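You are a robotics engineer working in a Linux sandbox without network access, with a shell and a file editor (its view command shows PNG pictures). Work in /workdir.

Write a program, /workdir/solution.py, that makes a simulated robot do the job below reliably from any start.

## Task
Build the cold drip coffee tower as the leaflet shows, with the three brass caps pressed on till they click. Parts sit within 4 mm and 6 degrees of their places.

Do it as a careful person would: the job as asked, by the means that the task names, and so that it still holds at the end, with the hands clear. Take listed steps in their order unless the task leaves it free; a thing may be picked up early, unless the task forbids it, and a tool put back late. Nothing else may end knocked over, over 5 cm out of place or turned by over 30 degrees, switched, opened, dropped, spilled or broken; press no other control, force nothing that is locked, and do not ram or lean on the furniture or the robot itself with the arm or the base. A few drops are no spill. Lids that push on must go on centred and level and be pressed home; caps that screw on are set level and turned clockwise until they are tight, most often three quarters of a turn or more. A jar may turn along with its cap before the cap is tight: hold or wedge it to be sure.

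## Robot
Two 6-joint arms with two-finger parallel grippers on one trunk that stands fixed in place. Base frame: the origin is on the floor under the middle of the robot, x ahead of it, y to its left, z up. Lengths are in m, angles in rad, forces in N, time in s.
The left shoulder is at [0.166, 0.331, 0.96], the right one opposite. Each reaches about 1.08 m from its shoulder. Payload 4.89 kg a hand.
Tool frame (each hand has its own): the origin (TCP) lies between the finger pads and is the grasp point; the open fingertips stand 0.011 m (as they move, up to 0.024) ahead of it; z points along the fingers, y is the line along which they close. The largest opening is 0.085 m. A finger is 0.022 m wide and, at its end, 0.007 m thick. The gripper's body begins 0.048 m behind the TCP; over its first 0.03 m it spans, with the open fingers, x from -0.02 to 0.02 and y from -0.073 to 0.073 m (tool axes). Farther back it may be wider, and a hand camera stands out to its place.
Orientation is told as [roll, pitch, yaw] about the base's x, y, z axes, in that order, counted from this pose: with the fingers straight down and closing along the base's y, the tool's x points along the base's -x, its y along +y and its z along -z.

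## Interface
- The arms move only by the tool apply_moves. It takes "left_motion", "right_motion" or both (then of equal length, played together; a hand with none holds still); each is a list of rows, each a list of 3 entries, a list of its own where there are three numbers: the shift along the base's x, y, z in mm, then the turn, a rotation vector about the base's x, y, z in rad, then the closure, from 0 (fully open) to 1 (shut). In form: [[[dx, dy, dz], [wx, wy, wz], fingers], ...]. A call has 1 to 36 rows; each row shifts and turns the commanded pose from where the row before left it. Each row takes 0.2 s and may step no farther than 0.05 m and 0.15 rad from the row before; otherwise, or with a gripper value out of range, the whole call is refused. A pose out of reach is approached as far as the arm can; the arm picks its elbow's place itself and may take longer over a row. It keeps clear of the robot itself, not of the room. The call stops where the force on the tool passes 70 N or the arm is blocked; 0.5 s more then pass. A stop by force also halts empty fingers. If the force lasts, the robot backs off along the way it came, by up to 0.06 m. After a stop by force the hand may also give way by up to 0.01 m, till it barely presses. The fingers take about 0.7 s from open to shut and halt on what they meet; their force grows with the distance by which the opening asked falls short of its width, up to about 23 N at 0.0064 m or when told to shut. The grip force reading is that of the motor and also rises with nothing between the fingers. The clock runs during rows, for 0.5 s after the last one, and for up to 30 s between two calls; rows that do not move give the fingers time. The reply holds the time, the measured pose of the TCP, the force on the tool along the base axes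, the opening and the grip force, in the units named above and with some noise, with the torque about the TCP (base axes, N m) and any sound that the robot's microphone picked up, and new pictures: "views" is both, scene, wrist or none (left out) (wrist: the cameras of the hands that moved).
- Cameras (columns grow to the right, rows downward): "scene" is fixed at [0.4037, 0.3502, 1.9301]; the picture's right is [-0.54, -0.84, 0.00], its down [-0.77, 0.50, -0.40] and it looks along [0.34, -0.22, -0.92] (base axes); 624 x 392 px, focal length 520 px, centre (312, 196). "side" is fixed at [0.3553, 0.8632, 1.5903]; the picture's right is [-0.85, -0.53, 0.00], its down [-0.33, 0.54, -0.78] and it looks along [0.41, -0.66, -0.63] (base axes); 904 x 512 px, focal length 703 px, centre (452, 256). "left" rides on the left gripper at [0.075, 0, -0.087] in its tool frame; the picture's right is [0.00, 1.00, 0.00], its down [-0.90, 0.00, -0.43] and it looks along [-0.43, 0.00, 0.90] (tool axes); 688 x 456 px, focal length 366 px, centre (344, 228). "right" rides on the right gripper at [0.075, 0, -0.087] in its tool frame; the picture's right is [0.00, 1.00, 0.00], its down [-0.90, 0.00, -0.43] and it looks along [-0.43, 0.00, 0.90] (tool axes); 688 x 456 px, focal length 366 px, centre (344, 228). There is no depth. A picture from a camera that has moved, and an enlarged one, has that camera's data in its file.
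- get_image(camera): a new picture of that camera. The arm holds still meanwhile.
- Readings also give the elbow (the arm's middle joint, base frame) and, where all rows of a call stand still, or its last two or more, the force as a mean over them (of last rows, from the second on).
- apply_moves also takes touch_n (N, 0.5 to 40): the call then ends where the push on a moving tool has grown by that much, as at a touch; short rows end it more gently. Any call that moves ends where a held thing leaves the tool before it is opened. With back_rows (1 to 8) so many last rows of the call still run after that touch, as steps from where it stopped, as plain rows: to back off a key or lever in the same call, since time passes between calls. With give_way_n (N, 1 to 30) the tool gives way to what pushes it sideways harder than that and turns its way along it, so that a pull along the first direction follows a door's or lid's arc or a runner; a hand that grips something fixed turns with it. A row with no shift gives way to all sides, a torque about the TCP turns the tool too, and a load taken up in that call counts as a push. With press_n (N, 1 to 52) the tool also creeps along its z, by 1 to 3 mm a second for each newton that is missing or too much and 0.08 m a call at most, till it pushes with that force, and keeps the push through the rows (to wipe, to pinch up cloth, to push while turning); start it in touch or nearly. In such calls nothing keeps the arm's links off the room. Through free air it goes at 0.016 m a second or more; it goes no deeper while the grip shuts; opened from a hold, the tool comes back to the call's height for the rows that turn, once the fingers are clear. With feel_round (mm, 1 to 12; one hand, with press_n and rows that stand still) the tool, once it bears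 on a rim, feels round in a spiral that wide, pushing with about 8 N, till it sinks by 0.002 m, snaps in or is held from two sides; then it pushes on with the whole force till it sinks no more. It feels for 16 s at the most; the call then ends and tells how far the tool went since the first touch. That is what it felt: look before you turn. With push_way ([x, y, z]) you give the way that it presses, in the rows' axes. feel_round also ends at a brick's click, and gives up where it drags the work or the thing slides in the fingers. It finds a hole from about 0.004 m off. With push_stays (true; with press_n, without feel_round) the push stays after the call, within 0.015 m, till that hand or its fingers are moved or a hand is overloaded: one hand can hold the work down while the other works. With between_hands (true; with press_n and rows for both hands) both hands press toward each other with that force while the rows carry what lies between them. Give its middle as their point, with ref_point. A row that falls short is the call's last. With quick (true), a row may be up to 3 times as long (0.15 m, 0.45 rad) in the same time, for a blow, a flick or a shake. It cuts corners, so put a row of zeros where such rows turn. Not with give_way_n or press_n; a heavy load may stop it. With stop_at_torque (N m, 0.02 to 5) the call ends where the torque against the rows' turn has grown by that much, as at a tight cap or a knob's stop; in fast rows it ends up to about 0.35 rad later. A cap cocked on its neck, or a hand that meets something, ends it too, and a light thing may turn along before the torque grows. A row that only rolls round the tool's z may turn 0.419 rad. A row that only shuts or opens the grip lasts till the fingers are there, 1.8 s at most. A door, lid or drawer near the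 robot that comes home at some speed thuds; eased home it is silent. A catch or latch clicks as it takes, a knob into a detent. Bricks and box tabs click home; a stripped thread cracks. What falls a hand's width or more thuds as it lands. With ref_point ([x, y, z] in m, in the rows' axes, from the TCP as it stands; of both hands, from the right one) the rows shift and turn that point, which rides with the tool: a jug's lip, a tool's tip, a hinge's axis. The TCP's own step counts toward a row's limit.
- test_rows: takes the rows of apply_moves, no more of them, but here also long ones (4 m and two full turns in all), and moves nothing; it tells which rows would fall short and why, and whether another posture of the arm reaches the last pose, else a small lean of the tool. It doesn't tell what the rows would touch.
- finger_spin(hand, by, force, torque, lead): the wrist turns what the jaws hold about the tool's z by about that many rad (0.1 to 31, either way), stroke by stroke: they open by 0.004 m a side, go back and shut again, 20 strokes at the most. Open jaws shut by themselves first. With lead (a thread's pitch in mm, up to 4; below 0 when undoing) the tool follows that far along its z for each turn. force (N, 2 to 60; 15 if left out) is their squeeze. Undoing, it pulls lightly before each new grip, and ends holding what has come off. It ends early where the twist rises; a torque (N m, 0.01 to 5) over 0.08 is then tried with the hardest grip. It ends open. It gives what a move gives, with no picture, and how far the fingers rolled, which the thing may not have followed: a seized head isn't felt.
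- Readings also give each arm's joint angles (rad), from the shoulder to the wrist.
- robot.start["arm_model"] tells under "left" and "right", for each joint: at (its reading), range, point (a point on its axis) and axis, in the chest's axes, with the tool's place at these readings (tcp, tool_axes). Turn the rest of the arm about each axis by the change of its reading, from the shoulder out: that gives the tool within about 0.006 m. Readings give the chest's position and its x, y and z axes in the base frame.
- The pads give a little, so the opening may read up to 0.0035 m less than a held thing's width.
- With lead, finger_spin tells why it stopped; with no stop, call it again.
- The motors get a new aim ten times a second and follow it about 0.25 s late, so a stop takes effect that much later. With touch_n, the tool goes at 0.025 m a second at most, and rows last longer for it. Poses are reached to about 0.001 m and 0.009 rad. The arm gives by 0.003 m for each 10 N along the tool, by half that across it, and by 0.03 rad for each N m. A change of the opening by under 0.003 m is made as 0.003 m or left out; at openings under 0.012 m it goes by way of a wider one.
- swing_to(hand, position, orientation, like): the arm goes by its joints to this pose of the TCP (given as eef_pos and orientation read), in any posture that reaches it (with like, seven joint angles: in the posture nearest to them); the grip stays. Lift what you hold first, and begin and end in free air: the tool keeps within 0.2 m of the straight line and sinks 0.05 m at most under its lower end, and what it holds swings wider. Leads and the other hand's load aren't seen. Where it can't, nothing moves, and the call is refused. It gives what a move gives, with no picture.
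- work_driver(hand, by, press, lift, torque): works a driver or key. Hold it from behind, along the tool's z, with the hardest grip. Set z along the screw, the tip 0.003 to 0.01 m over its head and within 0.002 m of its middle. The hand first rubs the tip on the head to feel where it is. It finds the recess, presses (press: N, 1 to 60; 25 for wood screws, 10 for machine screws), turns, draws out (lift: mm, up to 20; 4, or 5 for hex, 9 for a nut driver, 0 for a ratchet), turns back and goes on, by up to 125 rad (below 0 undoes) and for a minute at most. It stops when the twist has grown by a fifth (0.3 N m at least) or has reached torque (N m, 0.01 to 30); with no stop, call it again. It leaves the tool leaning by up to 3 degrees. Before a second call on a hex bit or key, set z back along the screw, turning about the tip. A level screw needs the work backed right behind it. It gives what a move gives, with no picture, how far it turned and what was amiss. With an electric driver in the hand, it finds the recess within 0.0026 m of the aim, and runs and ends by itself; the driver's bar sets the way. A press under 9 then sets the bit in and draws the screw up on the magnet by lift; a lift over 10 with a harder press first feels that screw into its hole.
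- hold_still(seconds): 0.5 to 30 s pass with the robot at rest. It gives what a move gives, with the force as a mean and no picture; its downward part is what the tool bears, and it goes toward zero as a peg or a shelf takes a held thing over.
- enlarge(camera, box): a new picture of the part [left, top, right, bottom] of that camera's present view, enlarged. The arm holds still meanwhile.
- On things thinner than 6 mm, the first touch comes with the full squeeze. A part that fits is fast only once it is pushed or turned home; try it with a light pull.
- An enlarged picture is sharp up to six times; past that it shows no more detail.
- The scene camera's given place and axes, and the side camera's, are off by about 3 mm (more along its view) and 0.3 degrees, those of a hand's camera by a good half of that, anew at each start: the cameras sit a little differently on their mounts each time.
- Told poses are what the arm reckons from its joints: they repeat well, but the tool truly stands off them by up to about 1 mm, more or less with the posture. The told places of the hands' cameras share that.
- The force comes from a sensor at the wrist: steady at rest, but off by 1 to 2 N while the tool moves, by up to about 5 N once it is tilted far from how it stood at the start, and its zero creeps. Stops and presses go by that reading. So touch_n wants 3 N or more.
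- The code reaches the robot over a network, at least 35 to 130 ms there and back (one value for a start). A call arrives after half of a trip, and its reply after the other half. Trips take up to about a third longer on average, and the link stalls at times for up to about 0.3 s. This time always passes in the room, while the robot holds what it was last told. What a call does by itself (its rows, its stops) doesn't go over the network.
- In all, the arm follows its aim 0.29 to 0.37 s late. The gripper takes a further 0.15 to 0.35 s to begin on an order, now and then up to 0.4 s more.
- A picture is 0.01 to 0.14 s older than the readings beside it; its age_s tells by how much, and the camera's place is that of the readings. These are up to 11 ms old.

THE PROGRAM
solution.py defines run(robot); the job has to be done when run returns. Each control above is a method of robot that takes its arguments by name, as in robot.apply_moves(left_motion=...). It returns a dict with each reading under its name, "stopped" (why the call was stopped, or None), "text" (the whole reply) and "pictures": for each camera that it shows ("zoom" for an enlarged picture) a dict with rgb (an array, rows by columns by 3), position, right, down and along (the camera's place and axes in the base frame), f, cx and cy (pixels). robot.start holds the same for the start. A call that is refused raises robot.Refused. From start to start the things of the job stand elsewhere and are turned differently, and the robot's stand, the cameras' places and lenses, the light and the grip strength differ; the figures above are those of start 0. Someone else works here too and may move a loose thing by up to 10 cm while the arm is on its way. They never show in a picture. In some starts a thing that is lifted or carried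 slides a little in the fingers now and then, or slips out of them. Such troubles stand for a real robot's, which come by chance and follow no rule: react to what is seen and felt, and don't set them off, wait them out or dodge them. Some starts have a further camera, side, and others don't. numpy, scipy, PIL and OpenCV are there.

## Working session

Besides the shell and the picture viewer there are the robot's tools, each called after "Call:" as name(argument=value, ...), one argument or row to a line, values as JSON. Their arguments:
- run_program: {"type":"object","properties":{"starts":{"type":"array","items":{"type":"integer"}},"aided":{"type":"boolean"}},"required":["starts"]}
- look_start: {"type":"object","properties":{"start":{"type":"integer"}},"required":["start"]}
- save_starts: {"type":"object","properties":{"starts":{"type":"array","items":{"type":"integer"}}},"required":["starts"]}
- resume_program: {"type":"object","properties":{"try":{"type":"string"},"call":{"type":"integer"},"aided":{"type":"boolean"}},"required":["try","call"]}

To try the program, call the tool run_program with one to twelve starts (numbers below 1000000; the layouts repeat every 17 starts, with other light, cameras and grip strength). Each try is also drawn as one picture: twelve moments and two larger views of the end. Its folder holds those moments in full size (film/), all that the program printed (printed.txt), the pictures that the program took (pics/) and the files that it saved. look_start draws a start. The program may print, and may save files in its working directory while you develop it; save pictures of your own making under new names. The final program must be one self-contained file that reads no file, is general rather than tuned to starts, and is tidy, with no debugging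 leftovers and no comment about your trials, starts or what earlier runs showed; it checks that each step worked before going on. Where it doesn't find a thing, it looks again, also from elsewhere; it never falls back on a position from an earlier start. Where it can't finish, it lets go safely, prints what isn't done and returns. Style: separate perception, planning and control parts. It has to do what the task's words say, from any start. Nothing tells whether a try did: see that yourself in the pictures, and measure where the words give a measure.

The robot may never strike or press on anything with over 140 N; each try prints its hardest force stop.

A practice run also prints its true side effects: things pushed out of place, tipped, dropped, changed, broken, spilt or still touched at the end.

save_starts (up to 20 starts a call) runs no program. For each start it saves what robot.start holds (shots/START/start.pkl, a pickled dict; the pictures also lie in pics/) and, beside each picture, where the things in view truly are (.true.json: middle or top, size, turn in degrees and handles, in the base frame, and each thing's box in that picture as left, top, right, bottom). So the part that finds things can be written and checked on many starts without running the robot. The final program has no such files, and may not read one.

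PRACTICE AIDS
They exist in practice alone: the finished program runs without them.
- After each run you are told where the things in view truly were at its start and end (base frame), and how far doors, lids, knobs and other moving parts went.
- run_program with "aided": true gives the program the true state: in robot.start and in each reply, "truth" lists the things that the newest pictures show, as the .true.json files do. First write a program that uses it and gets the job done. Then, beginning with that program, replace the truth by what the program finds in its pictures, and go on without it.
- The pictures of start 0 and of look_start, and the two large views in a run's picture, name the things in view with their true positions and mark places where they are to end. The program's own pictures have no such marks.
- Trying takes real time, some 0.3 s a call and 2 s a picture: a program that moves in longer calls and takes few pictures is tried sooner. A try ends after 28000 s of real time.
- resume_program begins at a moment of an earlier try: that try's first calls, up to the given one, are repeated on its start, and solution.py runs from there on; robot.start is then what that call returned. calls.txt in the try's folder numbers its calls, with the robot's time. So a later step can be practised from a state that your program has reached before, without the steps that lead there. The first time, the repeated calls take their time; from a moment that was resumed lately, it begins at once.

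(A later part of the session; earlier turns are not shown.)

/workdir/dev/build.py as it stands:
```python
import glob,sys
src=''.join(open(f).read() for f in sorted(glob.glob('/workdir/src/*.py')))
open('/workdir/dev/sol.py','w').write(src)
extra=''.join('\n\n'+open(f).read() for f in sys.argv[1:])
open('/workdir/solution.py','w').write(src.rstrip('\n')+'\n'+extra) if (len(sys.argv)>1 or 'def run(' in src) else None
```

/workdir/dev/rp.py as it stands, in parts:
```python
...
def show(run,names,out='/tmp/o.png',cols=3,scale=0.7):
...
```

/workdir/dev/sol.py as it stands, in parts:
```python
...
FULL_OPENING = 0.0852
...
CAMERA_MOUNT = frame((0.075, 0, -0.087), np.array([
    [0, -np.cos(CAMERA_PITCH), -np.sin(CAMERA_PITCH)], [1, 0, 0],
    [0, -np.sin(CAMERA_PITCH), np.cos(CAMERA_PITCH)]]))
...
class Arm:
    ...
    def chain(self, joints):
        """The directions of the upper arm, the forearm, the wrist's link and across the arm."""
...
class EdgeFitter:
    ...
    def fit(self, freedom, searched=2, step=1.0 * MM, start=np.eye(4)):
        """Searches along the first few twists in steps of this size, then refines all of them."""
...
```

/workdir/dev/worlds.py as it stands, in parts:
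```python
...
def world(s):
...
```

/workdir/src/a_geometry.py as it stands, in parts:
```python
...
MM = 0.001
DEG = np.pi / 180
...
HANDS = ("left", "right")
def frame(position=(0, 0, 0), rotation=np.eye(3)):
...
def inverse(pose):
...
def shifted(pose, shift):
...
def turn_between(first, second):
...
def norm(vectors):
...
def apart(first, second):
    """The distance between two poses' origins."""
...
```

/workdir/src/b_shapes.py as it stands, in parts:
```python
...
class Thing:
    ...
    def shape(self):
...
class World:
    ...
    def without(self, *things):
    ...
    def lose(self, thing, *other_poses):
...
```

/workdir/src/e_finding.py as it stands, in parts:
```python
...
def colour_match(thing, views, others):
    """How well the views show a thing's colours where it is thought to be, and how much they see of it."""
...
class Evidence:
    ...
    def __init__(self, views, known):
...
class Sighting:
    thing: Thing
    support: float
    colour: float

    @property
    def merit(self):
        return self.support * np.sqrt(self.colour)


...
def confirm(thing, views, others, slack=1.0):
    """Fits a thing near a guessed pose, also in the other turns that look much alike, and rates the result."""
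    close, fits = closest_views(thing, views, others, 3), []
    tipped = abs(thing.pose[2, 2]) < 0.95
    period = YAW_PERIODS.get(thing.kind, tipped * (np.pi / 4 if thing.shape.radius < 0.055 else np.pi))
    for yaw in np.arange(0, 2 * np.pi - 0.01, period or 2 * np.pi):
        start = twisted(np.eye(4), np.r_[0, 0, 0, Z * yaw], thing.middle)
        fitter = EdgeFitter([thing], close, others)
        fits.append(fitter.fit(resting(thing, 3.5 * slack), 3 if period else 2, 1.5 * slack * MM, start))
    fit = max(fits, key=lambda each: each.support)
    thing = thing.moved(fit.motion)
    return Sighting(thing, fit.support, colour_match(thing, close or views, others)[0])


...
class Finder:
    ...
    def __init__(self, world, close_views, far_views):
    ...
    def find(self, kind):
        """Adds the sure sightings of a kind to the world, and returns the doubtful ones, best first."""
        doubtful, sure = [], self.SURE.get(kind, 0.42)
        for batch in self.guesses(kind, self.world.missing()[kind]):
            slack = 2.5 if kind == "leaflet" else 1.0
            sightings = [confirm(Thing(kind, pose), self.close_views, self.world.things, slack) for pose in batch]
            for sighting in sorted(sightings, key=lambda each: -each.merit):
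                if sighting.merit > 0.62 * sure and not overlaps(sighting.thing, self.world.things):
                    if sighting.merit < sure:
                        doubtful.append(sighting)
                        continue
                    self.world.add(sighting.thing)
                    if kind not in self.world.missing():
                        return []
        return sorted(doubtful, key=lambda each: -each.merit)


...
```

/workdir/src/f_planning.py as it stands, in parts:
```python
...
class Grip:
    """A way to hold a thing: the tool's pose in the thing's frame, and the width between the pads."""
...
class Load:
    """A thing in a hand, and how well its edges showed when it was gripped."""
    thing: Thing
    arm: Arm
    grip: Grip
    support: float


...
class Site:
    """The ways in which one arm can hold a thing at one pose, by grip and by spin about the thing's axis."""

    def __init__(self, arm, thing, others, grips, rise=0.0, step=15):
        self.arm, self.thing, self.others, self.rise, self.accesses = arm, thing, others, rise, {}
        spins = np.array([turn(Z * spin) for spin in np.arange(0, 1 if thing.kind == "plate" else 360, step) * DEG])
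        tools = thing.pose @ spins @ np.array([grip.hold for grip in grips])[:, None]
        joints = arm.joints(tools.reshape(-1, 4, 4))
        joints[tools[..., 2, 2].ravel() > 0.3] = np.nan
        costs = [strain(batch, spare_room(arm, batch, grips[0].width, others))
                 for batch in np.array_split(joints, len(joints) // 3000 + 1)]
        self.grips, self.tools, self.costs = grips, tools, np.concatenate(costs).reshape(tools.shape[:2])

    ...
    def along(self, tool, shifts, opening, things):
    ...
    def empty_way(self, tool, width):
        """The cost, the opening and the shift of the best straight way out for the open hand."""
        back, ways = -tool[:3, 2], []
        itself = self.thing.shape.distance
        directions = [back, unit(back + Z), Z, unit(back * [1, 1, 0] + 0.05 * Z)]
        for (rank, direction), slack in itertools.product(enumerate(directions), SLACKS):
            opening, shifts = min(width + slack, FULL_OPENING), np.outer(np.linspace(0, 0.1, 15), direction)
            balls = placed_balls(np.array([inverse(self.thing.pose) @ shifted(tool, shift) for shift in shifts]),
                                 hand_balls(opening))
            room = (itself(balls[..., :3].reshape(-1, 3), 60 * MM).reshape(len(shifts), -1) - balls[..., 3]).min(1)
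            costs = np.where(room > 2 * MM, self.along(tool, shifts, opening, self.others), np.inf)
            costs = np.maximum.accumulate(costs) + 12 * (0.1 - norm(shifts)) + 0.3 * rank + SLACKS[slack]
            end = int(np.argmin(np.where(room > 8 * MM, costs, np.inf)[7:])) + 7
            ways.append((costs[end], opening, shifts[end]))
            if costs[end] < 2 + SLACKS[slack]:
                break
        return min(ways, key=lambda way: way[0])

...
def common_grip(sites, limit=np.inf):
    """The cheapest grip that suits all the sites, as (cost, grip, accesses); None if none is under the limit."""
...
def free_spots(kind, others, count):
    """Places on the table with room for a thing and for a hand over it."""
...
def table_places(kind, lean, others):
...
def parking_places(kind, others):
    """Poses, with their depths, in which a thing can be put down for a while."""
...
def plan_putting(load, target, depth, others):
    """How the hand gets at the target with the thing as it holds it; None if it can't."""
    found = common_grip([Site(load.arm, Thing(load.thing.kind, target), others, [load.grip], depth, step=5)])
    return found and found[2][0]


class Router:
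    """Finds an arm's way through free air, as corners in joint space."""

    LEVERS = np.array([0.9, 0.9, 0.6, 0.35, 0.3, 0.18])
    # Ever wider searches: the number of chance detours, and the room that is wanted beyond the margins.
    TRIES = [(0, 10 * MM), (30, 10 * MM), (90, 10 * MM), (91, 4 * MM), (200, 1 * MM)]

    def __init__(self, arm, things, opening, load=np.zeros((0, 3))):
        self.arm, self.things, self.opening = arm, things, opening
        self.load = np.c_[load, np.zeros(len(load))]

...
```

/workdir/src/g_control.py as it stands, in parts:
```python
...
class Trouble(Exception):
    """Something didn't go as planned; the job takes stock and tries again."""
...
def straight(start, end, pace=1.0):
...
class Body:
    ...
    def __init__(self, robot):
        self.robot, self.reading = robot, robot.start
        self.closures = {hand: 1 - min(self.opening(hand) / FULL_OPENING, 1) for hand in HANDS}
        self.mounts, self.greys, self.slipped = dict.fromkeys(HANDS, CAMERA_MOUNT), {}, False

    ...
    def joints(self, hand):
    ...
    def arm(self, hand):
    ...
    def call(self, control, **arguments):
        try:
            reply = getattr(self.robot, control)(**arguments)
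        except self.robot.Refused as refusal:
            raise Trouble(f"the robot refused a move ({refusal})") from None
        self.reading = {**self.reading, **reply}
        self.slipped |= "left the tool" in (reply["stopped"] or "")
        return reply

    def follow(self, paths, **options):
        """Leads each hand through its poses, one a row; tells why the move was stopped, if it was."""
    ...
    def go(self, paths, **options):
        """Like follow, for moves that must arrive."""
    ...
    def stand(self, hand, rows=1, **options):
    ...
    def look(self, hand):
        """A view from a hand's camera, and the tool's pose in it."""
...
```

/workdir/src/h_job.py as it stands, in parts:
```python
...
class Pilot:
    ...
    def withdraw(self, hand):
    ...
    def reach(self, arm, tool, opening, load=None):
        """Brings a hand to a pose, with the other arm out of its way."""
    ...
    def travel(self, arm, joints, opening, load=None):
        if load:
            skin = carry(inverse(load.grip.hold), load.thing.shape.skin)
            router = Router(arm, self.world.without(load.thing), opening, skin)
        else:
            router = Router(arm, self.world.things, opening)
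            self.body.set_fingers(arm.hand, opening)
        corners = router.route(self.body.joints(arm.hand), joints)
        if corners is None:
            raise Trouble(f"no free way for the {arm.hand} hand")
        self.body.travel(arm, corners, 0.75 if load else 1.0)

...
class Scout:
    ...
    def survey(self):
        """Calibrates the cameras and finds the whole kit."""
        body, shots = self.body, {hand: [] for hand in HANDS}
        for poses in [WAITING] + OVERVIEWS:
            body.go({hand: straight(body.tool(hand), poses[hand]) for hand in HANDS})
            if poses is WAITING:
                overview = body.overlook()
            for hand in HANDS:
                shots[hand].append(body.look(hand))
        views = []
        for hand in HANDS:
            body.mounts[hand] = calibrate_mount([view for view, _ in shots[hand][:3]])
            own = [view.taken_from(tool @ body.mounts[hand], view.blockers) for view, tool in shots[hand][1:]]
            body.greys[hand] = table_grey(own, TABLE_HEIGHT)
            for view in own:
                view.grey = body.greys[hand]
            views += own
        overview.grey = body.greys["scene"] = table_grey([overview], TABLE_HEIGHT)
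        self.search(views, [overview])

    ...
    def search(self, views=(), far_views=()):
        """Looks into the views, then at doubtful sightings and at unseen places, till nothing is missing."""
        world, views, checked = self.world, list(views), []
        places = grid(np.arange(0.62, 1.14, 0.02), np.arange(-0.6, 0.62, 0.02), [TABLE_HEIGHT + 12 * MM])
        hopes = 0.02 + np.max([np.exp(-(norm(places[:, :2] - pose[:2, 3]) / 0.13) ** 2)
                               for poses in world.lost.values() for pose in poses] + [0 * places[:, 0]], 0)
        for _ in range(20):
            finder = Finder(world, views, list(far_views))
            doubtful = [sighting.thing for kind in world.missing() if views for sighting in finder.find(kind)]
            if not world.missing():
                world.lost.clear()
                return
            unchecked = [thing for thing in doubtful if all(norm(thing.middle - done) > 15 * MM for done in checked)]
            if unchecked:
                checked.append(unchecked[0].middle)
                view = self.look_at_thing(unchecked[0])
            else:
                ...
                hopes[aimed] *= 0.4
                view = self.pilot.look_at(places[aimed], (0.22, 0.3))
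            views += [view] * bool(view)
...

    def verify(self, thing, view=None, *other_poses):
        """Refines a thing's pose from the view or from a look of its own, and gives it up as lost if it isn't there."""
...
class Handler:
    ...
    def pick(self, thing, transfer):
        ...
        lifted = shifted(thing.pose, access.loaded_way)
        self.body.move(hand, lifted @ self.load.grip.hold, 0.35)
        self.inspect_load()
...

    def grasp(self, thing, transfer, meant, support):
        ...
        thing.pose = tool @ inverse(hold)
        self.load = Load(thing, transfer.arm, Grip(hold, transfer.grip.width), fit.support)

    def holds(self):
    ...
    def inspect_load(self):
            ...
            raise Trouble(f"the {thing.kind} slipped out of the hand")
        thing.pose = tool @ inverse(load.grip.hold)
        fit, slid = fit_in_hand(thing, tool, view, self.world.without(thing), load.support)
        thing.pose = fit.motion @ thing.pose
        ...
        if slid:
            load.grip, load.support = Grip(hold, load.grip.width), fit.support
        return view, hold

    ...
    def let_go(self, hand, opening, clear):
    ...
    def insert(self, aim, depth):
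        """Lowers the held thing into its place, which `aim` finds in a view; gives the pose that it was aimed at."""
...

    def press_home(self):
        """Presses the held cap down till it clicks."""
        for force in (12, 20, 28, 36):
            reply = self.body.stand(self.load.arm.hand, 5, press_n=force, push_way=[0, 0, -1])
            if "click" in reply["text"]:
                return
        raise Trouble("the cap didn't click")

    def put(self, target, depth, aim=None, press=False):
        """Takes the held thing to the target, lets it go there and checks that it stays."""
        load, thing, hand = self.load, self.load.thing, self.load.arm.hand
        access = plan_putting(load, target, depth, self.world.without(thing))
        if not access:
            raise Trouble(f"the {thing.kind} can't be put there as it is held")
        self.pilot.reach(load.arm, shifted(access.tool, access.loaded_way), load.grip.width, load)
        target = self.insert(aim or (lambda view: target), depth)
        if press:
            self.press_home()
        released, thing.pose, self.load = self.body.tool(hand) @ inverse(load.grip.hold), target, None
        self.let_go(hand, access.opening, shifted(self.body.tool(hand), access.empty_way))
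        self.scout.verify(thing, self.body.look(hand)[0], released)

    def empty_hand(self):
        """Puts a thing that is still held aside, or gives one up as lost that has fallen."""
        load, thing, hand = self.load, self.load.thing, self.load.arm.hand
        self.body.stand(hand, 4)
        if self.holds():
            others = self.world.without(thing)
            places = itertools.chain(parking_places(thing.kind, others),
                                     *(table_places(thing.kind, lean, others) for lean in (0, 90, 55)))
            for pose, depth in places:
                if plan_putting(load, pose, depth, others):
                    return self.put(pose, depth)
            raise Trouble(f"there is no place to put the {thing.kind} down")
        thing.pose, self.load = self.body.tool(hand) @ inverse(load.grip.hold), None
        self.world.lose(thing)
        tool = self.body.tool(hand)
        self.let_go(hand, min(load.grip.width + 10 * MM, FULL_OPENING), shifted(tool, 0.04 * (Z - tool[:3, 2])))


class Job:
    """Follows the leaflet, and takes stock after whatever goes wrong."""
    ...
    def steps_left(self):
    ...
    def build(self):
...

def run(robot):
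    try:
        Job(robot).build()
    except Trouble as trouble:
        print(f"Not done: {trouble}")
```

View /tmp/o.png

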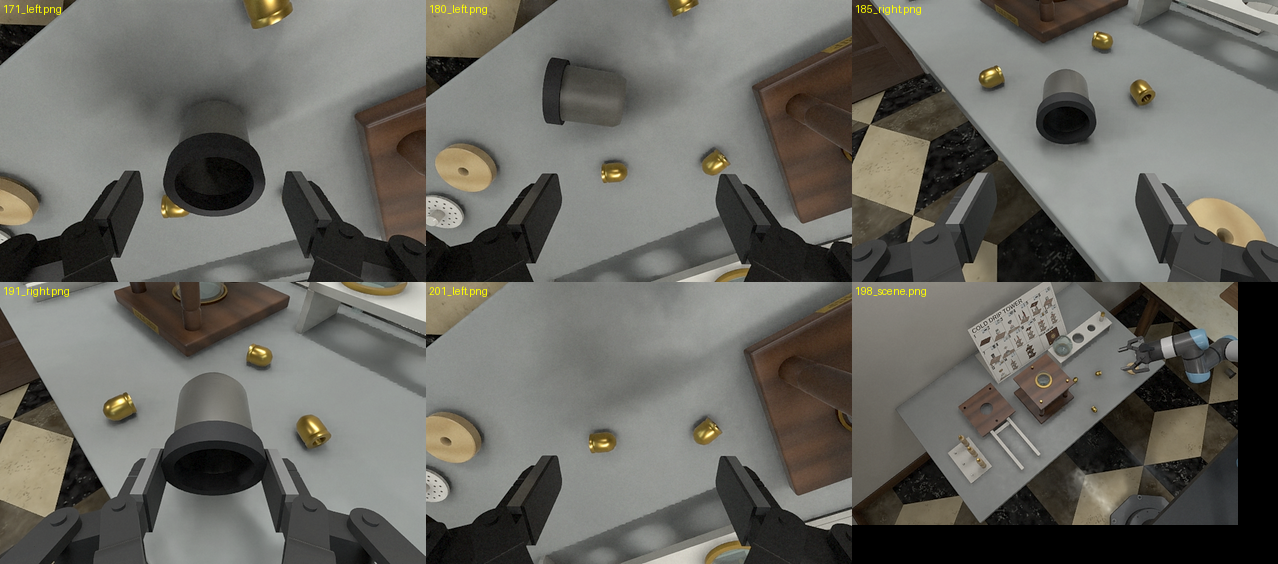

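```bash
cd /workdir; python - <<'E'
def sub(p,*pairs):
    s=open(p).read()
    for a,b in pairs:
        assert a in s,(p,a[:60]); s=s.replace(a,b)
    open(p,'w').write(s)
open('/workdir/dev/ed.py','w').write('''def sub(p,*pairs):
    p='/workdir/'+p; s=open(p).read()
    for a,b in pairs:
        if isinstance(a,tuple):
            i=s.index(a[0]); j=s.index(a[1],i) if a[1] else len(s); s=s[:i]+b+s[j:]
        else:
            assert a in s,(p,a[:70]); s=s.replace(a,b)
    open(p,'w').write(s)
''')
import sys; sys.path.insert(0,'/workdir/dev'); from ed import sub
sub('src/e_finding.py',
('''    colour: float

''','''    colour: float
    shown: float

'''),
("colour_match(thing, close or views, others)[0])","*colour_match(thing, close or views, others))"),
("                    if sighting.merit < sure:","                    if sighting.merit < sure or (kind in self.world.lost and sighting.shown < 0.6):"))
sub('src/g_control.py',
("self.mounts, self.greys, self.slipped = dict.fromkeys(HANDS, CAMERA_MOUNT), {}, False","self.mounts, self.greys = dict.fromkeys(HANDS, CAMERA_MOUNT), {}\n        self.slipped, self.sounds = False, []"),
('''        self.slipped |= ''','''        self.sounds += reply.get("heard", "").replace(",", " ").split()
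        self.slipped |= '''))
sub('src/f_planning.py',
('''    """A thing in a hand, and how well its edges showed when it was gripped."""
    thing: Thing
    arm: Arm
    grip: Grip
    support: float
''','''    """A thing in a hand: the grip that is planned with, the hold as measured, and how well its edges showed then."""
    thing: Thing
    arm: Arm
    grip: Grip
    hold: np.ndarray
    support: float
'''),
("np.where(room > 2 * MM, self.along(tool, shifts, opening, self.others), np.inf)","np.where(room > self.least_room, self.along(tool, shifts, opening, self.others), np.inf)"),
("    def __init__(self, arm, thing, others, grips, rise=0.0, step=15):\n        self.arm, self.thing, self.others, self.rise, self.accesses = arm, thing, others, rise, {}\n",
 "    def __init__(self, arm, thing, others, grips, rise=0.0, step=15, least_room=2 * MM):\n        self.arm, self.thing, self.others, self.rise, self.accesses = arm, thing, others, rise, {}\n        self.least_room = least_room\n"),
(("    found = common_grip([Site(load.arm","\n\nclass Router"),'''    for least_room in (2 * MM, -1 * MM):
        found = common_grip([Site(load.arm, Thing(load.thing.kind, target), others, [load.grip], depth, 5, least_room)])
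        if found:
            return found[2][0]
    return None
'''))
sub('src/h_job.py',
("inverse(load.grip.hold), load.thing.shape.skin","inverse(load.hold), load.thing.shape.skin"),
("lifted @ self.load.grip.hold","lifted @ self.load.hold"),
("Load(thing, transfer.arm, Grip(hold, transfer.grip.width), fit.support)","Load(thing, transfer.arm, transfer.grip, hold, fit.support)"),
("        thing.pose = tool @ inverse(load.grip.hold)\n","        thing.pose = tool @ inverse(load.hold)\n"),
("            load.grip, load.support = Grip(hold, load.grip.width), fit.support\n","""            if apart(hold, load.hold) > 2 * MM or norm(turn_between(hold, load.hold)) > 2 * DEG:
                load.grip = Grip(hold, load.grip.width)
            load.hold, load.support = hold, fit.support
"""),
("places[aimed], (0.22, 0.3))","places[aimed], (0.26, 0.32))"),
(("    def press_home(self):","class Job:"),'''    def press_home(self):
        """Presses the held cap down, ever harder, till it is heard to click."""
        for force in (12, 17, 22, 27, 33, 40):
            if not {"click", "snap"} & set(self.body.sounds):
                self.body.stand(self.load.arm.hand, 5, press_n=force, push_way=[0, 0, -1])

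    def release(self, opening, way):
        """Opens the hand and draws it back; gives the pose in which the thing was let go."""
        load, self.load = self.load, None
        tool = self.body.tool(load.arm.hand)
        load.thing.pose = tool @ inverse(load.hold)
        self.let_go(load.arm.hand, opening, shifted(tool, way))
        return load.thing.pose

    def put(self, target, depth, aim=None, press=False):
        """Takes the held thing to the target, lets it go there and checks that it stays."""
        load, thing, hand = self.load, self.load.thing, self.load.arm.hand
        access = plan_putting(load, target, depth, self.world.without(thing))
        if not access:
            raise Trouble(f"the {thing.kind} can't be put there as it is held")
        self.pilot.reach(load.arm, shifted(access.tool, access.loaded_way), load.grip.width, load)
        self.body.sounds.clear()
        try:
            target = self.insert(aim or (lambda view: target), depth)
        except Trouble:
            if not self.holds():
                self.world.lose(thing, self.release(access.opening, access.empty_way), target)
            raise
        if press:
            self.press_home()
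        released = self.release(access.opening, access.empty_way)
        thing.pose = target
        self.scout.verify(thing, self.body.look(hand)[0], released)

    def empty_hand(self):
        """Puts a thing that is still held aside, or gives one up as lost that has fallen."""
        load, thing, hand = self.load, self.load.thing, self.load.arm.hand
        others = self.world.without(thing)
        self.body.stand(hand, 4)
        if self.holds():
            tipped = (table_places(thing.kind, lean, others) for lean in (0, 90, 55))
            for pose, depth in itertools.chain(parking_places(thing.kind, others), *tipped):
                if plan_putting(load, pose, depth, others):
                    return self.put(pose, depth)
            self.set_down_anyhow()
        way = 0.04 * (Z - self.body.tool(hand)[:3, 2])
        self.release(min(load.grip.width + 10 * MM, FULL_OPENING), way)
        self.world.lose(thing)

    def set_down_anyhow(self):
        """Lowers the held thing onto a free place till it or the hand touches."""
        load, hand = self.load, self.load.arm.hand
        for spot in free_spots(load.thing.kind, self.world.without(load.thing), 5):
            tool = frame(spot + 0.17 * Z, self.body.tool(hand)[:3, :3])
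            if not np.isnan(load.arm.joints(np.array([tool, shifted(tool, -0.16 * Z)]))).any():
                self.pilot.reach(load.arm, tool, load.grip.width, load)
                self.body.follow({hand: straight(tool, shifted(tool, -0.16 * Z), 0.12)}, touch_n=5)
                return


'''),
(("def run(robot):",None),'''def run(robot):
    job = Job(robot)
    try:
        job.build()
    except Trouble as trouble:
        print(f"Giving up: {trouble}.  Not done: {', '.join(step.name for step in job.steps_left()) or 'the check'}.")
    job.finish()
'''),
('''        for hand in HANDS:
            self.pilot.withdraw(hand)
''','''
    def finish(self):
        """Puts down what is still held, and takes the hands clear."""
        for action in [self.handler.empty_hand] * bool(self.handler.load) + [partial(self.pilot.withdraw, hand) for hand in HANDS]:
            try:
                action()
            except Trouble as trouble:
                print(f"Setback: {trouble}")
'''))
E
python dev/build.py dev/dbg.py
```

```text
(no output)
```

Call:
run_program(
  starts=[0,1,2,5],
  aided=true,
)

```text
start 0: the program ran to its end; ended at 896 s after 384 calls; force stops 0; side effects: none; picture: runs/016_start0/film.png
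truly, at the start (base frame, m): tower base middle [0.841, 0.058, 0.757], turned -89.0 degrees; long post middle [0.775, 0.49, 0.831], turned -90.0 degrees; short post middle [0.775, 0.43, 0.816], turned -90.0 degrees; long post middle [0.835, 0.49, 0.831], turned -90.0 degrees; short post middle [0.835, 0.43, 0.816], turned -90.0 degrees; long post middle [0.895, 0.49, 0.831], turned -90.0 degrees; short post middle [0.895, 0.43, 0.816], turned -90.0 degrees; tower plate middle [0.75, 0.27, 0.771], turned -90.0 degrees; tower plate middle [0.96, 0.27, 0.771], turned 90.0 degrees; carafe middle [0.671, -0.061, 0.781], turned 166.0 degrees; drip funnel middle [0.95, -0.35, 0.808], turned -90.0 degrees; coffee chamber middle [0.783, -0.164, 0.78], turned -28.0 degrees; filter sieve middle [0.869, -0.29, 0.771], turned -26.0 degrees; drip spreader middle [0.8, -0.412, 0.752], turned 67.0 degrees; water globe middle [0.95, -0.165, 0.833], turned -90.0 degrees; globe stopper middle [0.643, -0.325, 0.749], turned -101.0 degrees
truly, at the end (base frame, m): tower base middle [0.841, 0.058, 0.757], turned -89.0 degrees; long post middle [0.914, 0.059, 0.841], turned -120.0 degrees; short post middle [0.914, 0.06, 0.973], turned -119.0 degrees; long post middle [0.777, -0.013, 0.841], turned -81.0 degrees; short post middle [0.777, -0.013, 0.973], turned -124.0 degrees; long post middle [0.774, 0.126, 0.841], turned -70.0 degrees; short post middle [0.774, 0.126, 0.973], turned -116.0 degrees; tower plate middle [0.842, 0.058, 0.901], turned -89.0 degrees; tower plate middle [0.841, 0.058, 1.018], turned -89.0 degrees; carafe middle [0.842, 0.058, 0.801], turned -180.0 degrees; drip funnel middle [0.843, 0.058, 0.836], turned -35.0 degrees; coffee chamber middle [0.842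, 0.057, 0.902], turned -13.0 degrees; filter sieve middle [0.843, 0.056, 0.923], turned -1.0 degrees; drip spreader middle [0.843, 0.056, 0.96], turned 107.0 degrees; water globe middle [0.95, -0.165, 0.833], turned -90.0 degrees; globe stopper middle [0.643, -0.325, 0.749], turned -101.0 degrees
Setback: the left hand didn't arrive (None)
Setback: the cap can't be put there as it is held
Setback: the cap isn't in its place
Giving up: the cap couldn't be built in.  Not done: cap 2, cap 1, cap 0, globe, stopper, needle.
built 13 t=896

start 1: the program ran to its end; ended at 760 s after 301 calls; force stops 0; side effects: none; picture: runs/016_start1/film.png
truly, at the start (base frame, m): tower base middle [0.841, 0.142, 0.757], turned -86.0 degrees; long post middle [0.775, 0.59, 0.831], turned -90.0 degrees; short post middle [0.775, 0.53, 0.816], turned -90.0 degrees; long post middle [0.835, 0.59, 0.831], turned -90.0 degrees; short post middle [0.835, 0.53, 0.816], turned -90.0 degrees; long post middle [0.895, 0.59, 0.831], turned -90.0 degrees; short post middle [0.895, 0.53, 0.816], turned -90.0 degrees; tower plate middle [0.75, 0.37, 0.771], turned -90.0 degrees; tower plate middle [0.96, 0.37, 0.771], turned 90.0 degrees; carafe middle [0.676, 0.117, 0.781], turned -4.0 degrees; drip funnel middle [0.95, -0.25, 0.808], turned -90.0 degrees; coffee chamber middle [0.753, -0.265, 0.78], turned -148.0 degrees; filter sieve middle [1.052, -0.258, 0.771], turned 86.0 degrees; drip spreader middle [0.824, -0.377, 0.752], turned -79.0 degrees; water globe middle [0.95, -0.065, 0.833], turned -90.0 degrees; globe stopper middle [0.763, -0.09, 0.749], turned -21.0 degrees
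truly, at the end (base frame, m): tower base middle [0.841, 0.142, 0.757], turned -86.0 degrees; long post middle [0.913, 0.147, 0.841], turned -130.0 degrees; short post middle [0.913, 0.147, 0.973], turned -114.0 degrees; long post middle [0.78, 0.067, 0.841], turned -73.0 degrees; short post middle [0.78, 0.068, 0.973], turned -121.0 degrees; long post middle [0.77, 0.208, 0.841], turned -65.0 degrees; short post middle [0.77, 0.208, 0.973], turned -110.0 degrees; tower plate middle [0.842, 0.142, 0.901], turned -86.0 degrees; tower plate middle [0.841, 0.142, 1.018], turned -86.0 degrees; carafe middle [0.842, 0.143, 0.801], turned -4.0 degrees; drip funnel middle [0.842, 0.143, 0.836], turned -30.0 degrees; coffee chamber middle [0.842, 0.142, 0.902], turned 95.0 degrees; filter sieve middle [0.843, 0.142, 0.923], turned 116.0 degrees; drip spreader middle [0.843, 0.142, 0.959], turned -49.0 degrees; water globe middle [0.95, -0.065, 0.833], turned -90.0 degrees; globe stopper middle [0.763, -0.09, 0.749], turned -21.0 degrees
Setback: the chamber isn't between the fingers
Setback: the right hand didn't arrive (None)
Setback: the cap isn't in its place
Giving up: the cap couldn't be built in.  Not done: cap 2, cap 1, cap 0, globe, stopper, needle.
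built 13 t=760

start 2: the program ran to its end; ended at 939 s after 388 calls; force stops 0; side effects: none; picture: runs/016_start2/film.png
truly, at the start (base frame, m): tower base middle [0.812, 0.005, 0.757], turned -175.0 degrees; long post middle [0.775, 0.44, 0.831], turned -90.0 degrees; short post middle [0.775, 0.38, 0.816], turned -90.0 degrees; long post middle [0.835, 0.44, 0.831], turned -90.0 degrees; short post middle [0.835, 0.38, 0.816], turned -90.0 degrees; long post middle [0.895, 0.44, 0.831], turned -90.0 degrees; short post middle [0.895, 0.38, 0.816], turned -90.0 degrees; tower plate middle [0.75, 0.22, 0.771], turned -90.0 degrees; tower plate middle [0.96, 0.22, 0.771], turned 90.0 degrees; carafe middle [0.716, -0.236, 0.781], turned -109.0 degrees; drip funnel middle [0.95, -0.4, 0.808], turned -90.0 degrees; coffee chamber middle [0.849, -0.23, 0.78], turned -97.0 degrees; filter sieve middle [0.818, -0.488, 0.771], turned 169.0 degrees; drip spreader middle [0.85, -0.399, 0.752], turned 71.0 degrees; water globe middle [0.95, -0.215, 0.833], turned -90.0 degrees; globe stopper middle [0.695, -0.479, 0.749], turned 76.0 degrees
truly, at the end (base frame, m): tower base middle [0.812, 0.005, 0.757], turned -175.0 degrees; long post middle [0.876, 0.076, 0.841], turned -105.0 degrees; short post middle [0.876, 0.076, 0.973], turned -120.0 degrees; long post middle [0.818, -0.068, 0.841], turned -60.0 degrees; short post middle [0.817, -0.068, 0.973], turned -115.0 degrees; long post middle [0.736, 0.064, 0.841], turned -80.0 degrees; short post middle [0.736, 0.064, 0.973], turned -110.0 degrees; tower plate middle [0.811, 0.004, 0.901], turned -175.0 degrees; tower plate middle [0.812, 0.005, 1.018], turned -175.0 degrees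; carafe middle [0.811, 0.004, 0.801], turned -89.0 degrees; drip funnel middle [0.811, 0.003, 0.836], turned -40.0 degrees; coffee chamber middle [0.811, 0.004, 0.902], turned -77.0 degrees; filter sieve middle [0.812, 0.003, 0.923], turned -156.0 degrees; drip spreader middle [0.812, 0.002, 0.959], turned 106.0 degrees; water globe middle [0.95, -0.215, 0.833], turned -90.0 degrees; globe stopper middle [0.695, -0.479, 0.749], turned 76.0 degrees
Setback: the right hand didn't arrive (None)
Setback: the cap isn't in its place
Giving up: the cap couldn't be built in.  Not done: cap 0, cap 2, cap 1, globe, stopper, needle.
built 13 t=939

start 5: the program ran to its end; ended at 362 s after 162 calls; force stops 0; side effects: none; picture: runs/016_start5/film.png
truly, at the start (base frame, m): tower base middle [0.88, 0.05, 0.757], turned -82.0 degrees; long post middle [0.775, 0.49, 0.831], turned -90.0 degrees; short post middle [0.775, 0.43, 0.816], turned -90.0 degrees; long post middle [0.835, 0.49, 0.831], turned -90.0 degrees; short post middle [0.835, 0.43, 0.816], turned -90.0 degrees; long post middle [0.895, 0.49, 0.831], turned -90.0 degrees; short post middle [0.895, 0.43, 0.816], turned -90.0 degrees; tower plate middle [0.75, 0.27, 0.771], turned -90.0 degrees; tower plate middle [0.96, 0.27, 0.771], turned 90.0 degrees; carafe middle [0.833, -0.134, 0.781], turned 49.0 degrees; drip funnel middle [0.95, -0.35, 0.808], turned -90.0 degrees; coffee chamber middle [0.95, -0.265, 0.801], turned -90.0 degrees; filter sieve middle [0.828, -0.258, 0.771], turned -88.0 degrees; drip spreader middle [1.024, -0.397, 0.752], turned 41.0 degrees; water globe middle [0.95, -0.165, 0.833], turned -90.0 degrees; globe stopper middle [0.684, -0.248, 0.749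], turned -7.0 degrees
truly, at the end (base frame, m): tower base middle [0.88, 0.05, 0.757], turned -82.0 degrees; long post middle [0.952, 0.061, 0.841], turned -125.0 degrees; short post middle [0.775, 0.43, 0.816], turned -90.0 degrees; long post middle [0.824, -0.029, 0.841], turned -80.0 degrees; short post middle [0.835, 0.43, 0.816], turned -90.0 degrees; long post middle [0.804, 0.11, 0.841], turned -75.0 degrees; short post middle [0.895, 0.43, 0.816], turned -90.0 degrees; tower plate middle [0.88, 0.051, 0.901], turned -82.0 degrees; tower plate middle [0.96, 0.27, 0.771], turned 90.0 degrees; carafe middle [0.88, 0.05, 0.801], turned 64.0 degrees; drip funnel middle [0.88, 0.051, 0.836], turned -11.0 degrees; coffee chamber middle [0.88, 0.051, 0.902], turned -99.0 degrees; filter sieve middle [0.88, 0.051, 0.923], turned -67.0 degrees; drip spreader middle [1.024, -0.397, 0.752], turned 41.0 degrees; water globe middle [0.95, -0.165, 0.833], turned -90.0 degrees; globe stopper middle [0.684, -0.248, 0.749], turned -7.0 degrees
Setback: the sieve isn't between the fingers
Setback: no way to get at the spreader
Setback: no way to get at the spreader
Setback: no way to get at the spreader
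Setback: no way to get at the spreader
Setback: no way to get at the spreader
Setback: no way to get at the spreader
Setback: no way to get at the spreader
Setback: no way to get at the spreader
Giving up: the spreader couldn't be built in.  Not done: spreader, short post 2, short post 1, short post 0, upper plate, cap 2, cap 1, cap 0, globe, stopper, needle.
built 8 t=362
```

```bash
cd /workdir; for s in 0 1 2; do echo START $s; sed -n '/STEP cap/,$p' runs/016_start$s/log.txt | cut -c1-150 | head -34; done; grep -h -A3 "STEP spreader" runs/016_start5/log.txt | head -3
```

```text
START 0
STEP cap 2 #259 t=572 real=777 cpu=35
  plan cap [659.9 -96.7 751. ] l76/h20/6.2
      pre c0.90 left68 cap 1 d [-0.3 -0.   0. ] w0.1 sup 0.74 n 0 lean 90.0 
      grasp left69 cap 1 d [0.2 0.5 0. ] w0.1 sup 0.83 n 83 lean 90.0 
    shut #268 21.6 23.2
      hand left70 cap 1 d [ 0.   0.  -0.3] w0.1 sup 0.80 n 68 lean 90.1 
      hand left71 cap 1 d [ 0.  -0.  -0.1] w0.1 sup 0.80 n 69 lean 0.3 
      fit_bearers left71 plate 4 d [-0.3 -0.7  0. ] w0.0 sup 0.67 n 105 lean 0.0 err [-1.  -1.1  0. ] tilt 0
      fit_bearers left71 short post 1 d [-0.1  0.   0. ] w0.0 sup 0.57 n 28 lean 0.0 err [ 0.2 -0.9  0. ] tilt 0
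    #276 t=618 {'touch_n': 5} | stopped in row 18 (left hand): touch {} F [0.9, -1.6, -0.1] z 1045.7
    lowered to 2.0 lateral [-0.2 -0. ]
    #277 t=620 {'press_n': 12, 'push_way': [0, 0, -1]} |  {} F [1.7, -2.0, 12.2] z 1045.3
    #278 t=622 {'press_n': 17, 'push_way': [0, 0, -1]} |  {'heard': 'snap'} F [1.8, -1.3, 16.5] z 1044.1
  !! #280 the left hand didn't arrive (None)
STEP cap 2 #280 t=626 real=851 cpu=39
  plan cap [ 666.8 -227.   751. ] FAIL
      pre c0.90 right21 cap 1 d [-2.3  2.5  0. ] w0.2 sup 0.68 n 0 lean 90.0 
      grasp right22 cap 1 d [ 0.3 -0.8  0. ] w0.4 sup 0.70 n 50 lean 90.0 
    shut #288 21.9 22.6
      SLID right23 cap 1 d [ 1.9 -2.2 -0.4] w16.7 sup 0.94 n 16 lean 73.4 
  !! #290 the cap can't be put there as it is held
      hand right24 cap 1 d [-0.1 -0.1 -0. ] w0.2 sup 0.94 n 16 lean 55.0 
    #295 t=670 {'touch_n': 5} | stopped in row 8 (right hand): touch {} F [-0.3, 0.3, 0.7] z 773.2
    lowered to 1.3 lateral [0.4 0.4]
      verify right25 cap 1 d [-0.2 -0.3  0. ] w0.0 sup 0.10 n 51 lean 55.0 
  look [ 660.1 -101.2  757.2] 14 ('left72', array([ 568.8, -153.3,  888.9])) {}
      verify left72 cap 1 d [-0.3 -0.2  0. ] w0.0 sup 0.09 n 48 lean 55.0 
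  !! #302 the cap isn't in its place
  look [ 680. -100.  752.] 37 ('left73', array([602.1, -57.3, 993.9])) {'cap': 1}
      sight cap [ 657.9 -104.3  757. ] lean 55 yaw 173 sup 0.57 col 0.90 
      sight cap [ 657.6 -104.   758.3] lean 55 yaw 173 sup 0.59 col 0.90 
      sight cap [ 656.8 -105.5  751. ] lean 90 yaw -179 sup 0.71 col 0.97 
      sight cap [ 657.6 -105.3  751.7] lean 112 yaw -174 sup 0.48 col 0.97 
      sight cap [ 654.3 -110.6  752.9] lean 143 yaw -81 sup 0.47 col 0.63 
START 1
STEP cap 2 #244 t=568 real=788 cpu=42
  plan cap [ 657.5 -232.4  751. ] r68/h22/5.5
      pre c0.97 right35 cap 1 d [-0.9  3.4  0. ] w91.6 sup 0.45 n 0 lean 90.0 
STEP cap 2 #248 t=580 real=800 cpu=42
  plan cap [ 656.6 -229.   751. ] r68/h22/5.4
      pre c0.97 right36 cap 1 d [ 0.7 -3.5  0. ] w90.4 sup 0.69 n 0 lean 90.0 
STEP cap 2 #250 t=585 real=806 cpu=43
  plan cap [ 657.4 -232.5  751. ] r68/h22/5.5
      pre c0.97 right37 cap 1 d [-1.8  2.9  0. ] w93.1 sup 0.45 n 0 lean 90.0 
STEP cap 2 #252 t=590 real=811 cpu=43
  plan cap [ 655.5 -229.6  751. ] l68/h22/5.4
      pre c0.97 left48 cap 1 d [ 1.4 -2.3  0. ] w93.4 sup 0.64 n 0 lean 90.0 
STEP cap 2 #256 t=604 real=822 cpu=44
  plan cap [ 656.9 -231.8  751. ] r68/h22/5.5
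      pre c0.97 right38 cap 1 d [ 0.6 -0.7  0. ] w0.4 sup 0.59 n 0 lean 90.0 
      grasp right39 cap 1 d [ 0.1 -0.1  0. ] w0.0 sup 0.74 n 84 lean 90.0 
    shut #263 22.1 35.6
      hand right40 cap 1 d [ 0.1  0.  -0.3] w0.1 sup 0.57 n 70 lean 90.0 
      hand right41 cap 1 d [-0.   0.1 -0. ] w0.1 sup 0.61 n 72 lean 0.6 
      fit_bearers right41 plate 4 d [ 1.  -1.2  0. ] w0.0 sup 0.84 n 115 lean 0.0 err [ 1.  -1.3  0. ] tilt 0
      fit_bearers right41 short post 1 d [ 0.2 -0.1  0. ] w0.0 sup 0.64 n 33 lean 0.0 err [ 1.1 -0.7  0. ] tilt 0
    #269 t=642 {'touch_n': 5} | stopped in row 19 (right hand): touch {} F [0.2, -1.3, -1.7] z 1048.6
    lowered to 1.7 lateral [-0.2 -0.4]
    #270 t=644 {'press_n': 12, 'push_way': [0, 0, -1]} |  {'heard': 'snap'} F [1.1, -0.6, 10.8] z 1047.2
  !! #272 the right hand didn't arrive (None)
STEP cap 2 #272 t=648 real=883 cpu=45
  plan cap [668.3 -89.6 751. ] FAIL
      pre c0.97 right42 cap 1 d [ 0.1 -0.4  0. ] w0.3 sup 0.66 n 0 lean 90.0 
      grasp right43 cap 1 d [ 0.  -0.1  0. ] w0.5 sup 0.74 n 84 lean 90.0 
    shut #278 22.1 35.5
      hand right44 cap 1 d [ 0.2  0.1 -0.1] w0.1 sup 0.66 n 70 lean 90.0 
      hand right45 cap 1 d [-0.   0.   0.2] w0.1 sup 0.72 n 71 lean 29.7 
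    #284 t=689 {'touch_n': 5} | stopped in row 10 (right hand): touch {} F [3.3, -5.0, -0.2] z 770.7
    lowered to -0.1 lateral [ 0.9 -0.3]
START 2
STEP cap 0 #235 t=548 real=734 cpu=29
  plan cap [659.9 -45.7 751. ] r52/h28/5.0
      pre c0.97 right31 cap 1 d [-0.1  0.9  0. ] w2.2 sup 0.70 n 0 lean 90.0 
      grasp right32 cap 1 d [-0.3  0.2  0. ] w0.2 sup 0.79 n 64 lean 90.0 
    shut #243 22.1 34.8
      SLID right33 cap 1 d [ 0.3 -0.2 -2.2] w0.1 sup 0.74 n 41 lean 90.0 
      hand right34 cap 1 d [ 0.4  0.1 -0. ] w0.1 sup 0.63 n 40 lean 0.2 
      fit_bearers right34 plate 4 d [ 1.  -1.6  0. ] w0.0 sup 0.52 n 127 lean 0.0 err [ 1.  -1.3  0. ] tilt 0
      fit_bearers right34 short post 1 d [ 0.3 -0.3  0. ] w0.0 sup 0.62 n 43 lean 0.0 err [ 1.7 -0.4 -0. ] tilt 0
    #249 t=591 {'touch_n': 5} | stopped in row 19 (right hand): touch {} F [0.0, -0.5, 0.7] z 1053.8
    lowered to 2.1 lateral [0.2 0.1]
    #250 t=593 {'press_n': 12, 'push_way': [0, 0, -1]} |  {} F [0.0, -0.3, 10.8] z 1053.4
    #251 t=595 {'press_n': 17, 'push_way': [0, 0, -1]} |  {'heard': 'snap'} F [0.4, -0.2, 15.6] z 1052.4
  !! #253 the right hand didn't arrive (None)
STEP cap 0 #253 t=600 real=828 cpu=34
  plan cap [665.3  10.4 751. ] FAIL
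      pre c0.72 right35 cap 1 d [ 0.5 -0.7 -0. ] w0.3 sup 0.75 n 0 lean 90.0 
      grasp right36 cap 1 d [0.1 0.8 0. ] w0.5 sup 0.65 n 74 lean 90.0 
    shut #259 22.1 35.0
      hand right37 cap 1 d [-0.  -0.  -0.1] w0.0 sup 0.64 n 62 lean 90.0 
      hand right38 cap 1 d [-0.1 -0.  -0.3] w0.1 sup 0.67 n 62 lean 54.9 
    #266 t=644 {'touch_n': 5} | stopped in row 9 (right hand): touch {} F [-0.6, -1.1, 3.8] z 770.0
    lowered to 0.1 lateral [ 0.3 -0.3]
      verify right39 cap 1 d [0.4 0.3 0. ] w0.7 sup 0.05 n 74 lean 55.0 
  look [ 659.2 -180.9  757.2] 14 ('left50', array([ 552.9, -181.2,  891.8])) {}
      verify left50 cap 1 d [-0.2 -0.   0. ] w0.2 sup 0.09 n 51 lean 55.0 
  !! #272 the cap isn't in its place
  look [ 680. -180.  752.] 37 ('right40', array([ 724.7, -254.9,  991.4])) {'cap': 1}
      sight cap [ 654.1 -189.   757. ] lean 55 yaw -45 sup 0.61 col 0.97 
      sight cap [ 654.3 -189.2  757.4] lean 55 yaw -45 sup 0.61 col 0.97 
      sight cap [ 650.1 -185.6  751. ] lean 90 yaw 136 sup 0.53 col 0.83 
      sight cap [ 649.6 -185.1  751.7] lean 112 yaw 139 sup 0.39 col 0.90 
      sight cap [ 645.5 -187.1  752.9] lean 143 yaw 177 sup 0.52 col 0.63 
      sight cap [ 652.5 -188.   754. ] lean 0 yaw 0 sup 0.57 col 0.97 
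STEP spreader #161 t=355 real=497 cpu=24
  plan spreader [1023.4 -396.5  752.5] FAIL
  !! #161 no way to get at the spreader
```

```bash
cd /workdir; cat > solution.py <<'E'
def run(robot):
    def p(r,t): print(t,r['right_eef_pos'],r['right_force'],r['right_grip_width'],r['stopped'],r.get('heard'))
    p(robot.start,'start'); print(robot.start['text'][-400:])
    c=1.0
    p(robot.apply_moves(right_motion=[[[0,0,0],[0,0,0],1.0]]*2),'still')
    p(robot.apply_moves(right_motion=[[[0,0,0],[0,0,0],0.5]]),'open')
    p(robot.apply_moves(right_motion=[[[0,0,0],[0,0,0],0.5]]*2),'still')
    p(robot.apply_moves(right_motion=[[[0,0,10],[0,0,0],0.5]]*4),'up40')
E
cd dev; python -c "
from rp import *
show('016_start1',['right35','right36','right37','left48','right38','right39'],scale=0.62)"
```

```text
(no output)
```

Call:
resume_program(
  try="016_start2",
  call=251,
)

```text
start 2: the program ran to its end; ended at 601 s after 4 calls; force stops 0; side effects: none; picture: runs/017_start2/film.png
truly, at the start (base frame, m): tower base middle [0.812, 0.005, 0.757], turned -175.0 degrees; long post middle [0.775, 0.44, 0.831], turned -90.0 degrees; short post middle [0.775, 0.38, 0.816], turned -90.0 degrees; long post middle [0.835, 0.44, 0.831], turned -90.0 degrees; short post middle [0.835, 0.38, 0.816], turned -90.0 degrees; long post middle [0.895, 0.44, 0.831], turned -90.0 degrees; short post middle [0.895, 0.38, 0.816], turned -90.0 degrees; tower plate middle [0.75, 0.22, 0.771], turned -90.0 degrees; tower plate middle [0.96, 0.22, 0.771], turned 90.0 degrees; carafe middle [0.716, -0.236, 0.781], turned -109.0 degrees; drip funnel middle [0.95, -0.4, 0.808], turned -90.0 degrees; coffee chamber middle [0.849, -0.23, 0.78], turned -97.0 degrees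; filter sieve middle [0.818, -0.488, 0.771], turned 169.0 degrees; drip spreader middle [0.85, -0.399, 0.752], turned 71.0 degrees; water globe middle [0.95, -0.215, 0.833], turned -90.0 degrees; globe stopper middle [0.695, -0.479, 0.749], turned 76.0 degrees
truly, at the end (base frame, m): tower base middle [0.812, 0.005, 0.757], turned -175.0 degrees; long post middle [0.876, 0.076, 0.841], turned -105.0 degrees; short post middle [0.876, 0.076, 0.973], turned -120.0 degrees; long post middle [0.818, -0.068, 0.841], turned -60.0 degrees; short post middle [0.817, -0.068, 0.973], turned -115.0 degrees; long post middle [0.736, 0.064, 0.841], turned -80.0 degrees; short post middle [0.736, 0.064, 0.973], turned -110.0 degrees; tower plate middle [0.811, 0.004, 0.901], turned -175.0 degrees; tower plate middle [0.812, 0.005, 1.018], turned -175.0 degrees; carafe middle [0.811, 0.004, 0.801], turned -89.0 degrees; drip funnel middle [0.811, 0.003, 0.836], turned -40.0 degrees; coffee chamber middle [0.811, 0.004, 0.902], turned -77.0 degrees; filter sieve middle [0.812, 0.003, 0.923], turned -156.0 degrees; drip spreader middle [0.812, 0.002, 0.959], turned 106.0 degrees; water globe middle [0.95, -0.215, 0.833], turned -90.0 degrees; globe stopper middle [0.695, -0.479, 0.749], turned 76.0 degrees
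start [0.8585, 0.0806, 1.0524] [0.4, -0.2, 15.6] 0.0221 None snap
[0.42, -0.25, 14.49]
right_torque: [-0.13, -0.3, 0.11]
right_grip_width: 0.0221
right_grasp_force: 34.4
right_joint angles: [0.571, 0.977, 0.0, 0.771, 2.489, 2.211, 0.583]
right_elbow: [0.353, -0.2239, 1.1979]
right joints allow a turn about the tool's z of: [2.443, -3.491]
chest position: [-0.0005, -0.0001, 0.9598]
chest axes: [[1.0, 0.0, 0.0004], [0.0, 1.0, 0.0], [-0.0004, 0.0, 1.0]]
heard: snap
still [0.8585, 0.0806, 1.0524] [0.3, -0.4, 15.4] 0.0221 None None
open [0.8585, 0.0806, 1.0525] [-0.3, -0.5, -0.6] 0.0425 None None
still [0.8585, 0.0806, 1.0525] [-0.6, -0.5, -0.6] 0.0425 None None
up40 [0.8591, 0.0808, 1.083] [-0.7, -0.3, -0.8] 0.0425 None None
```

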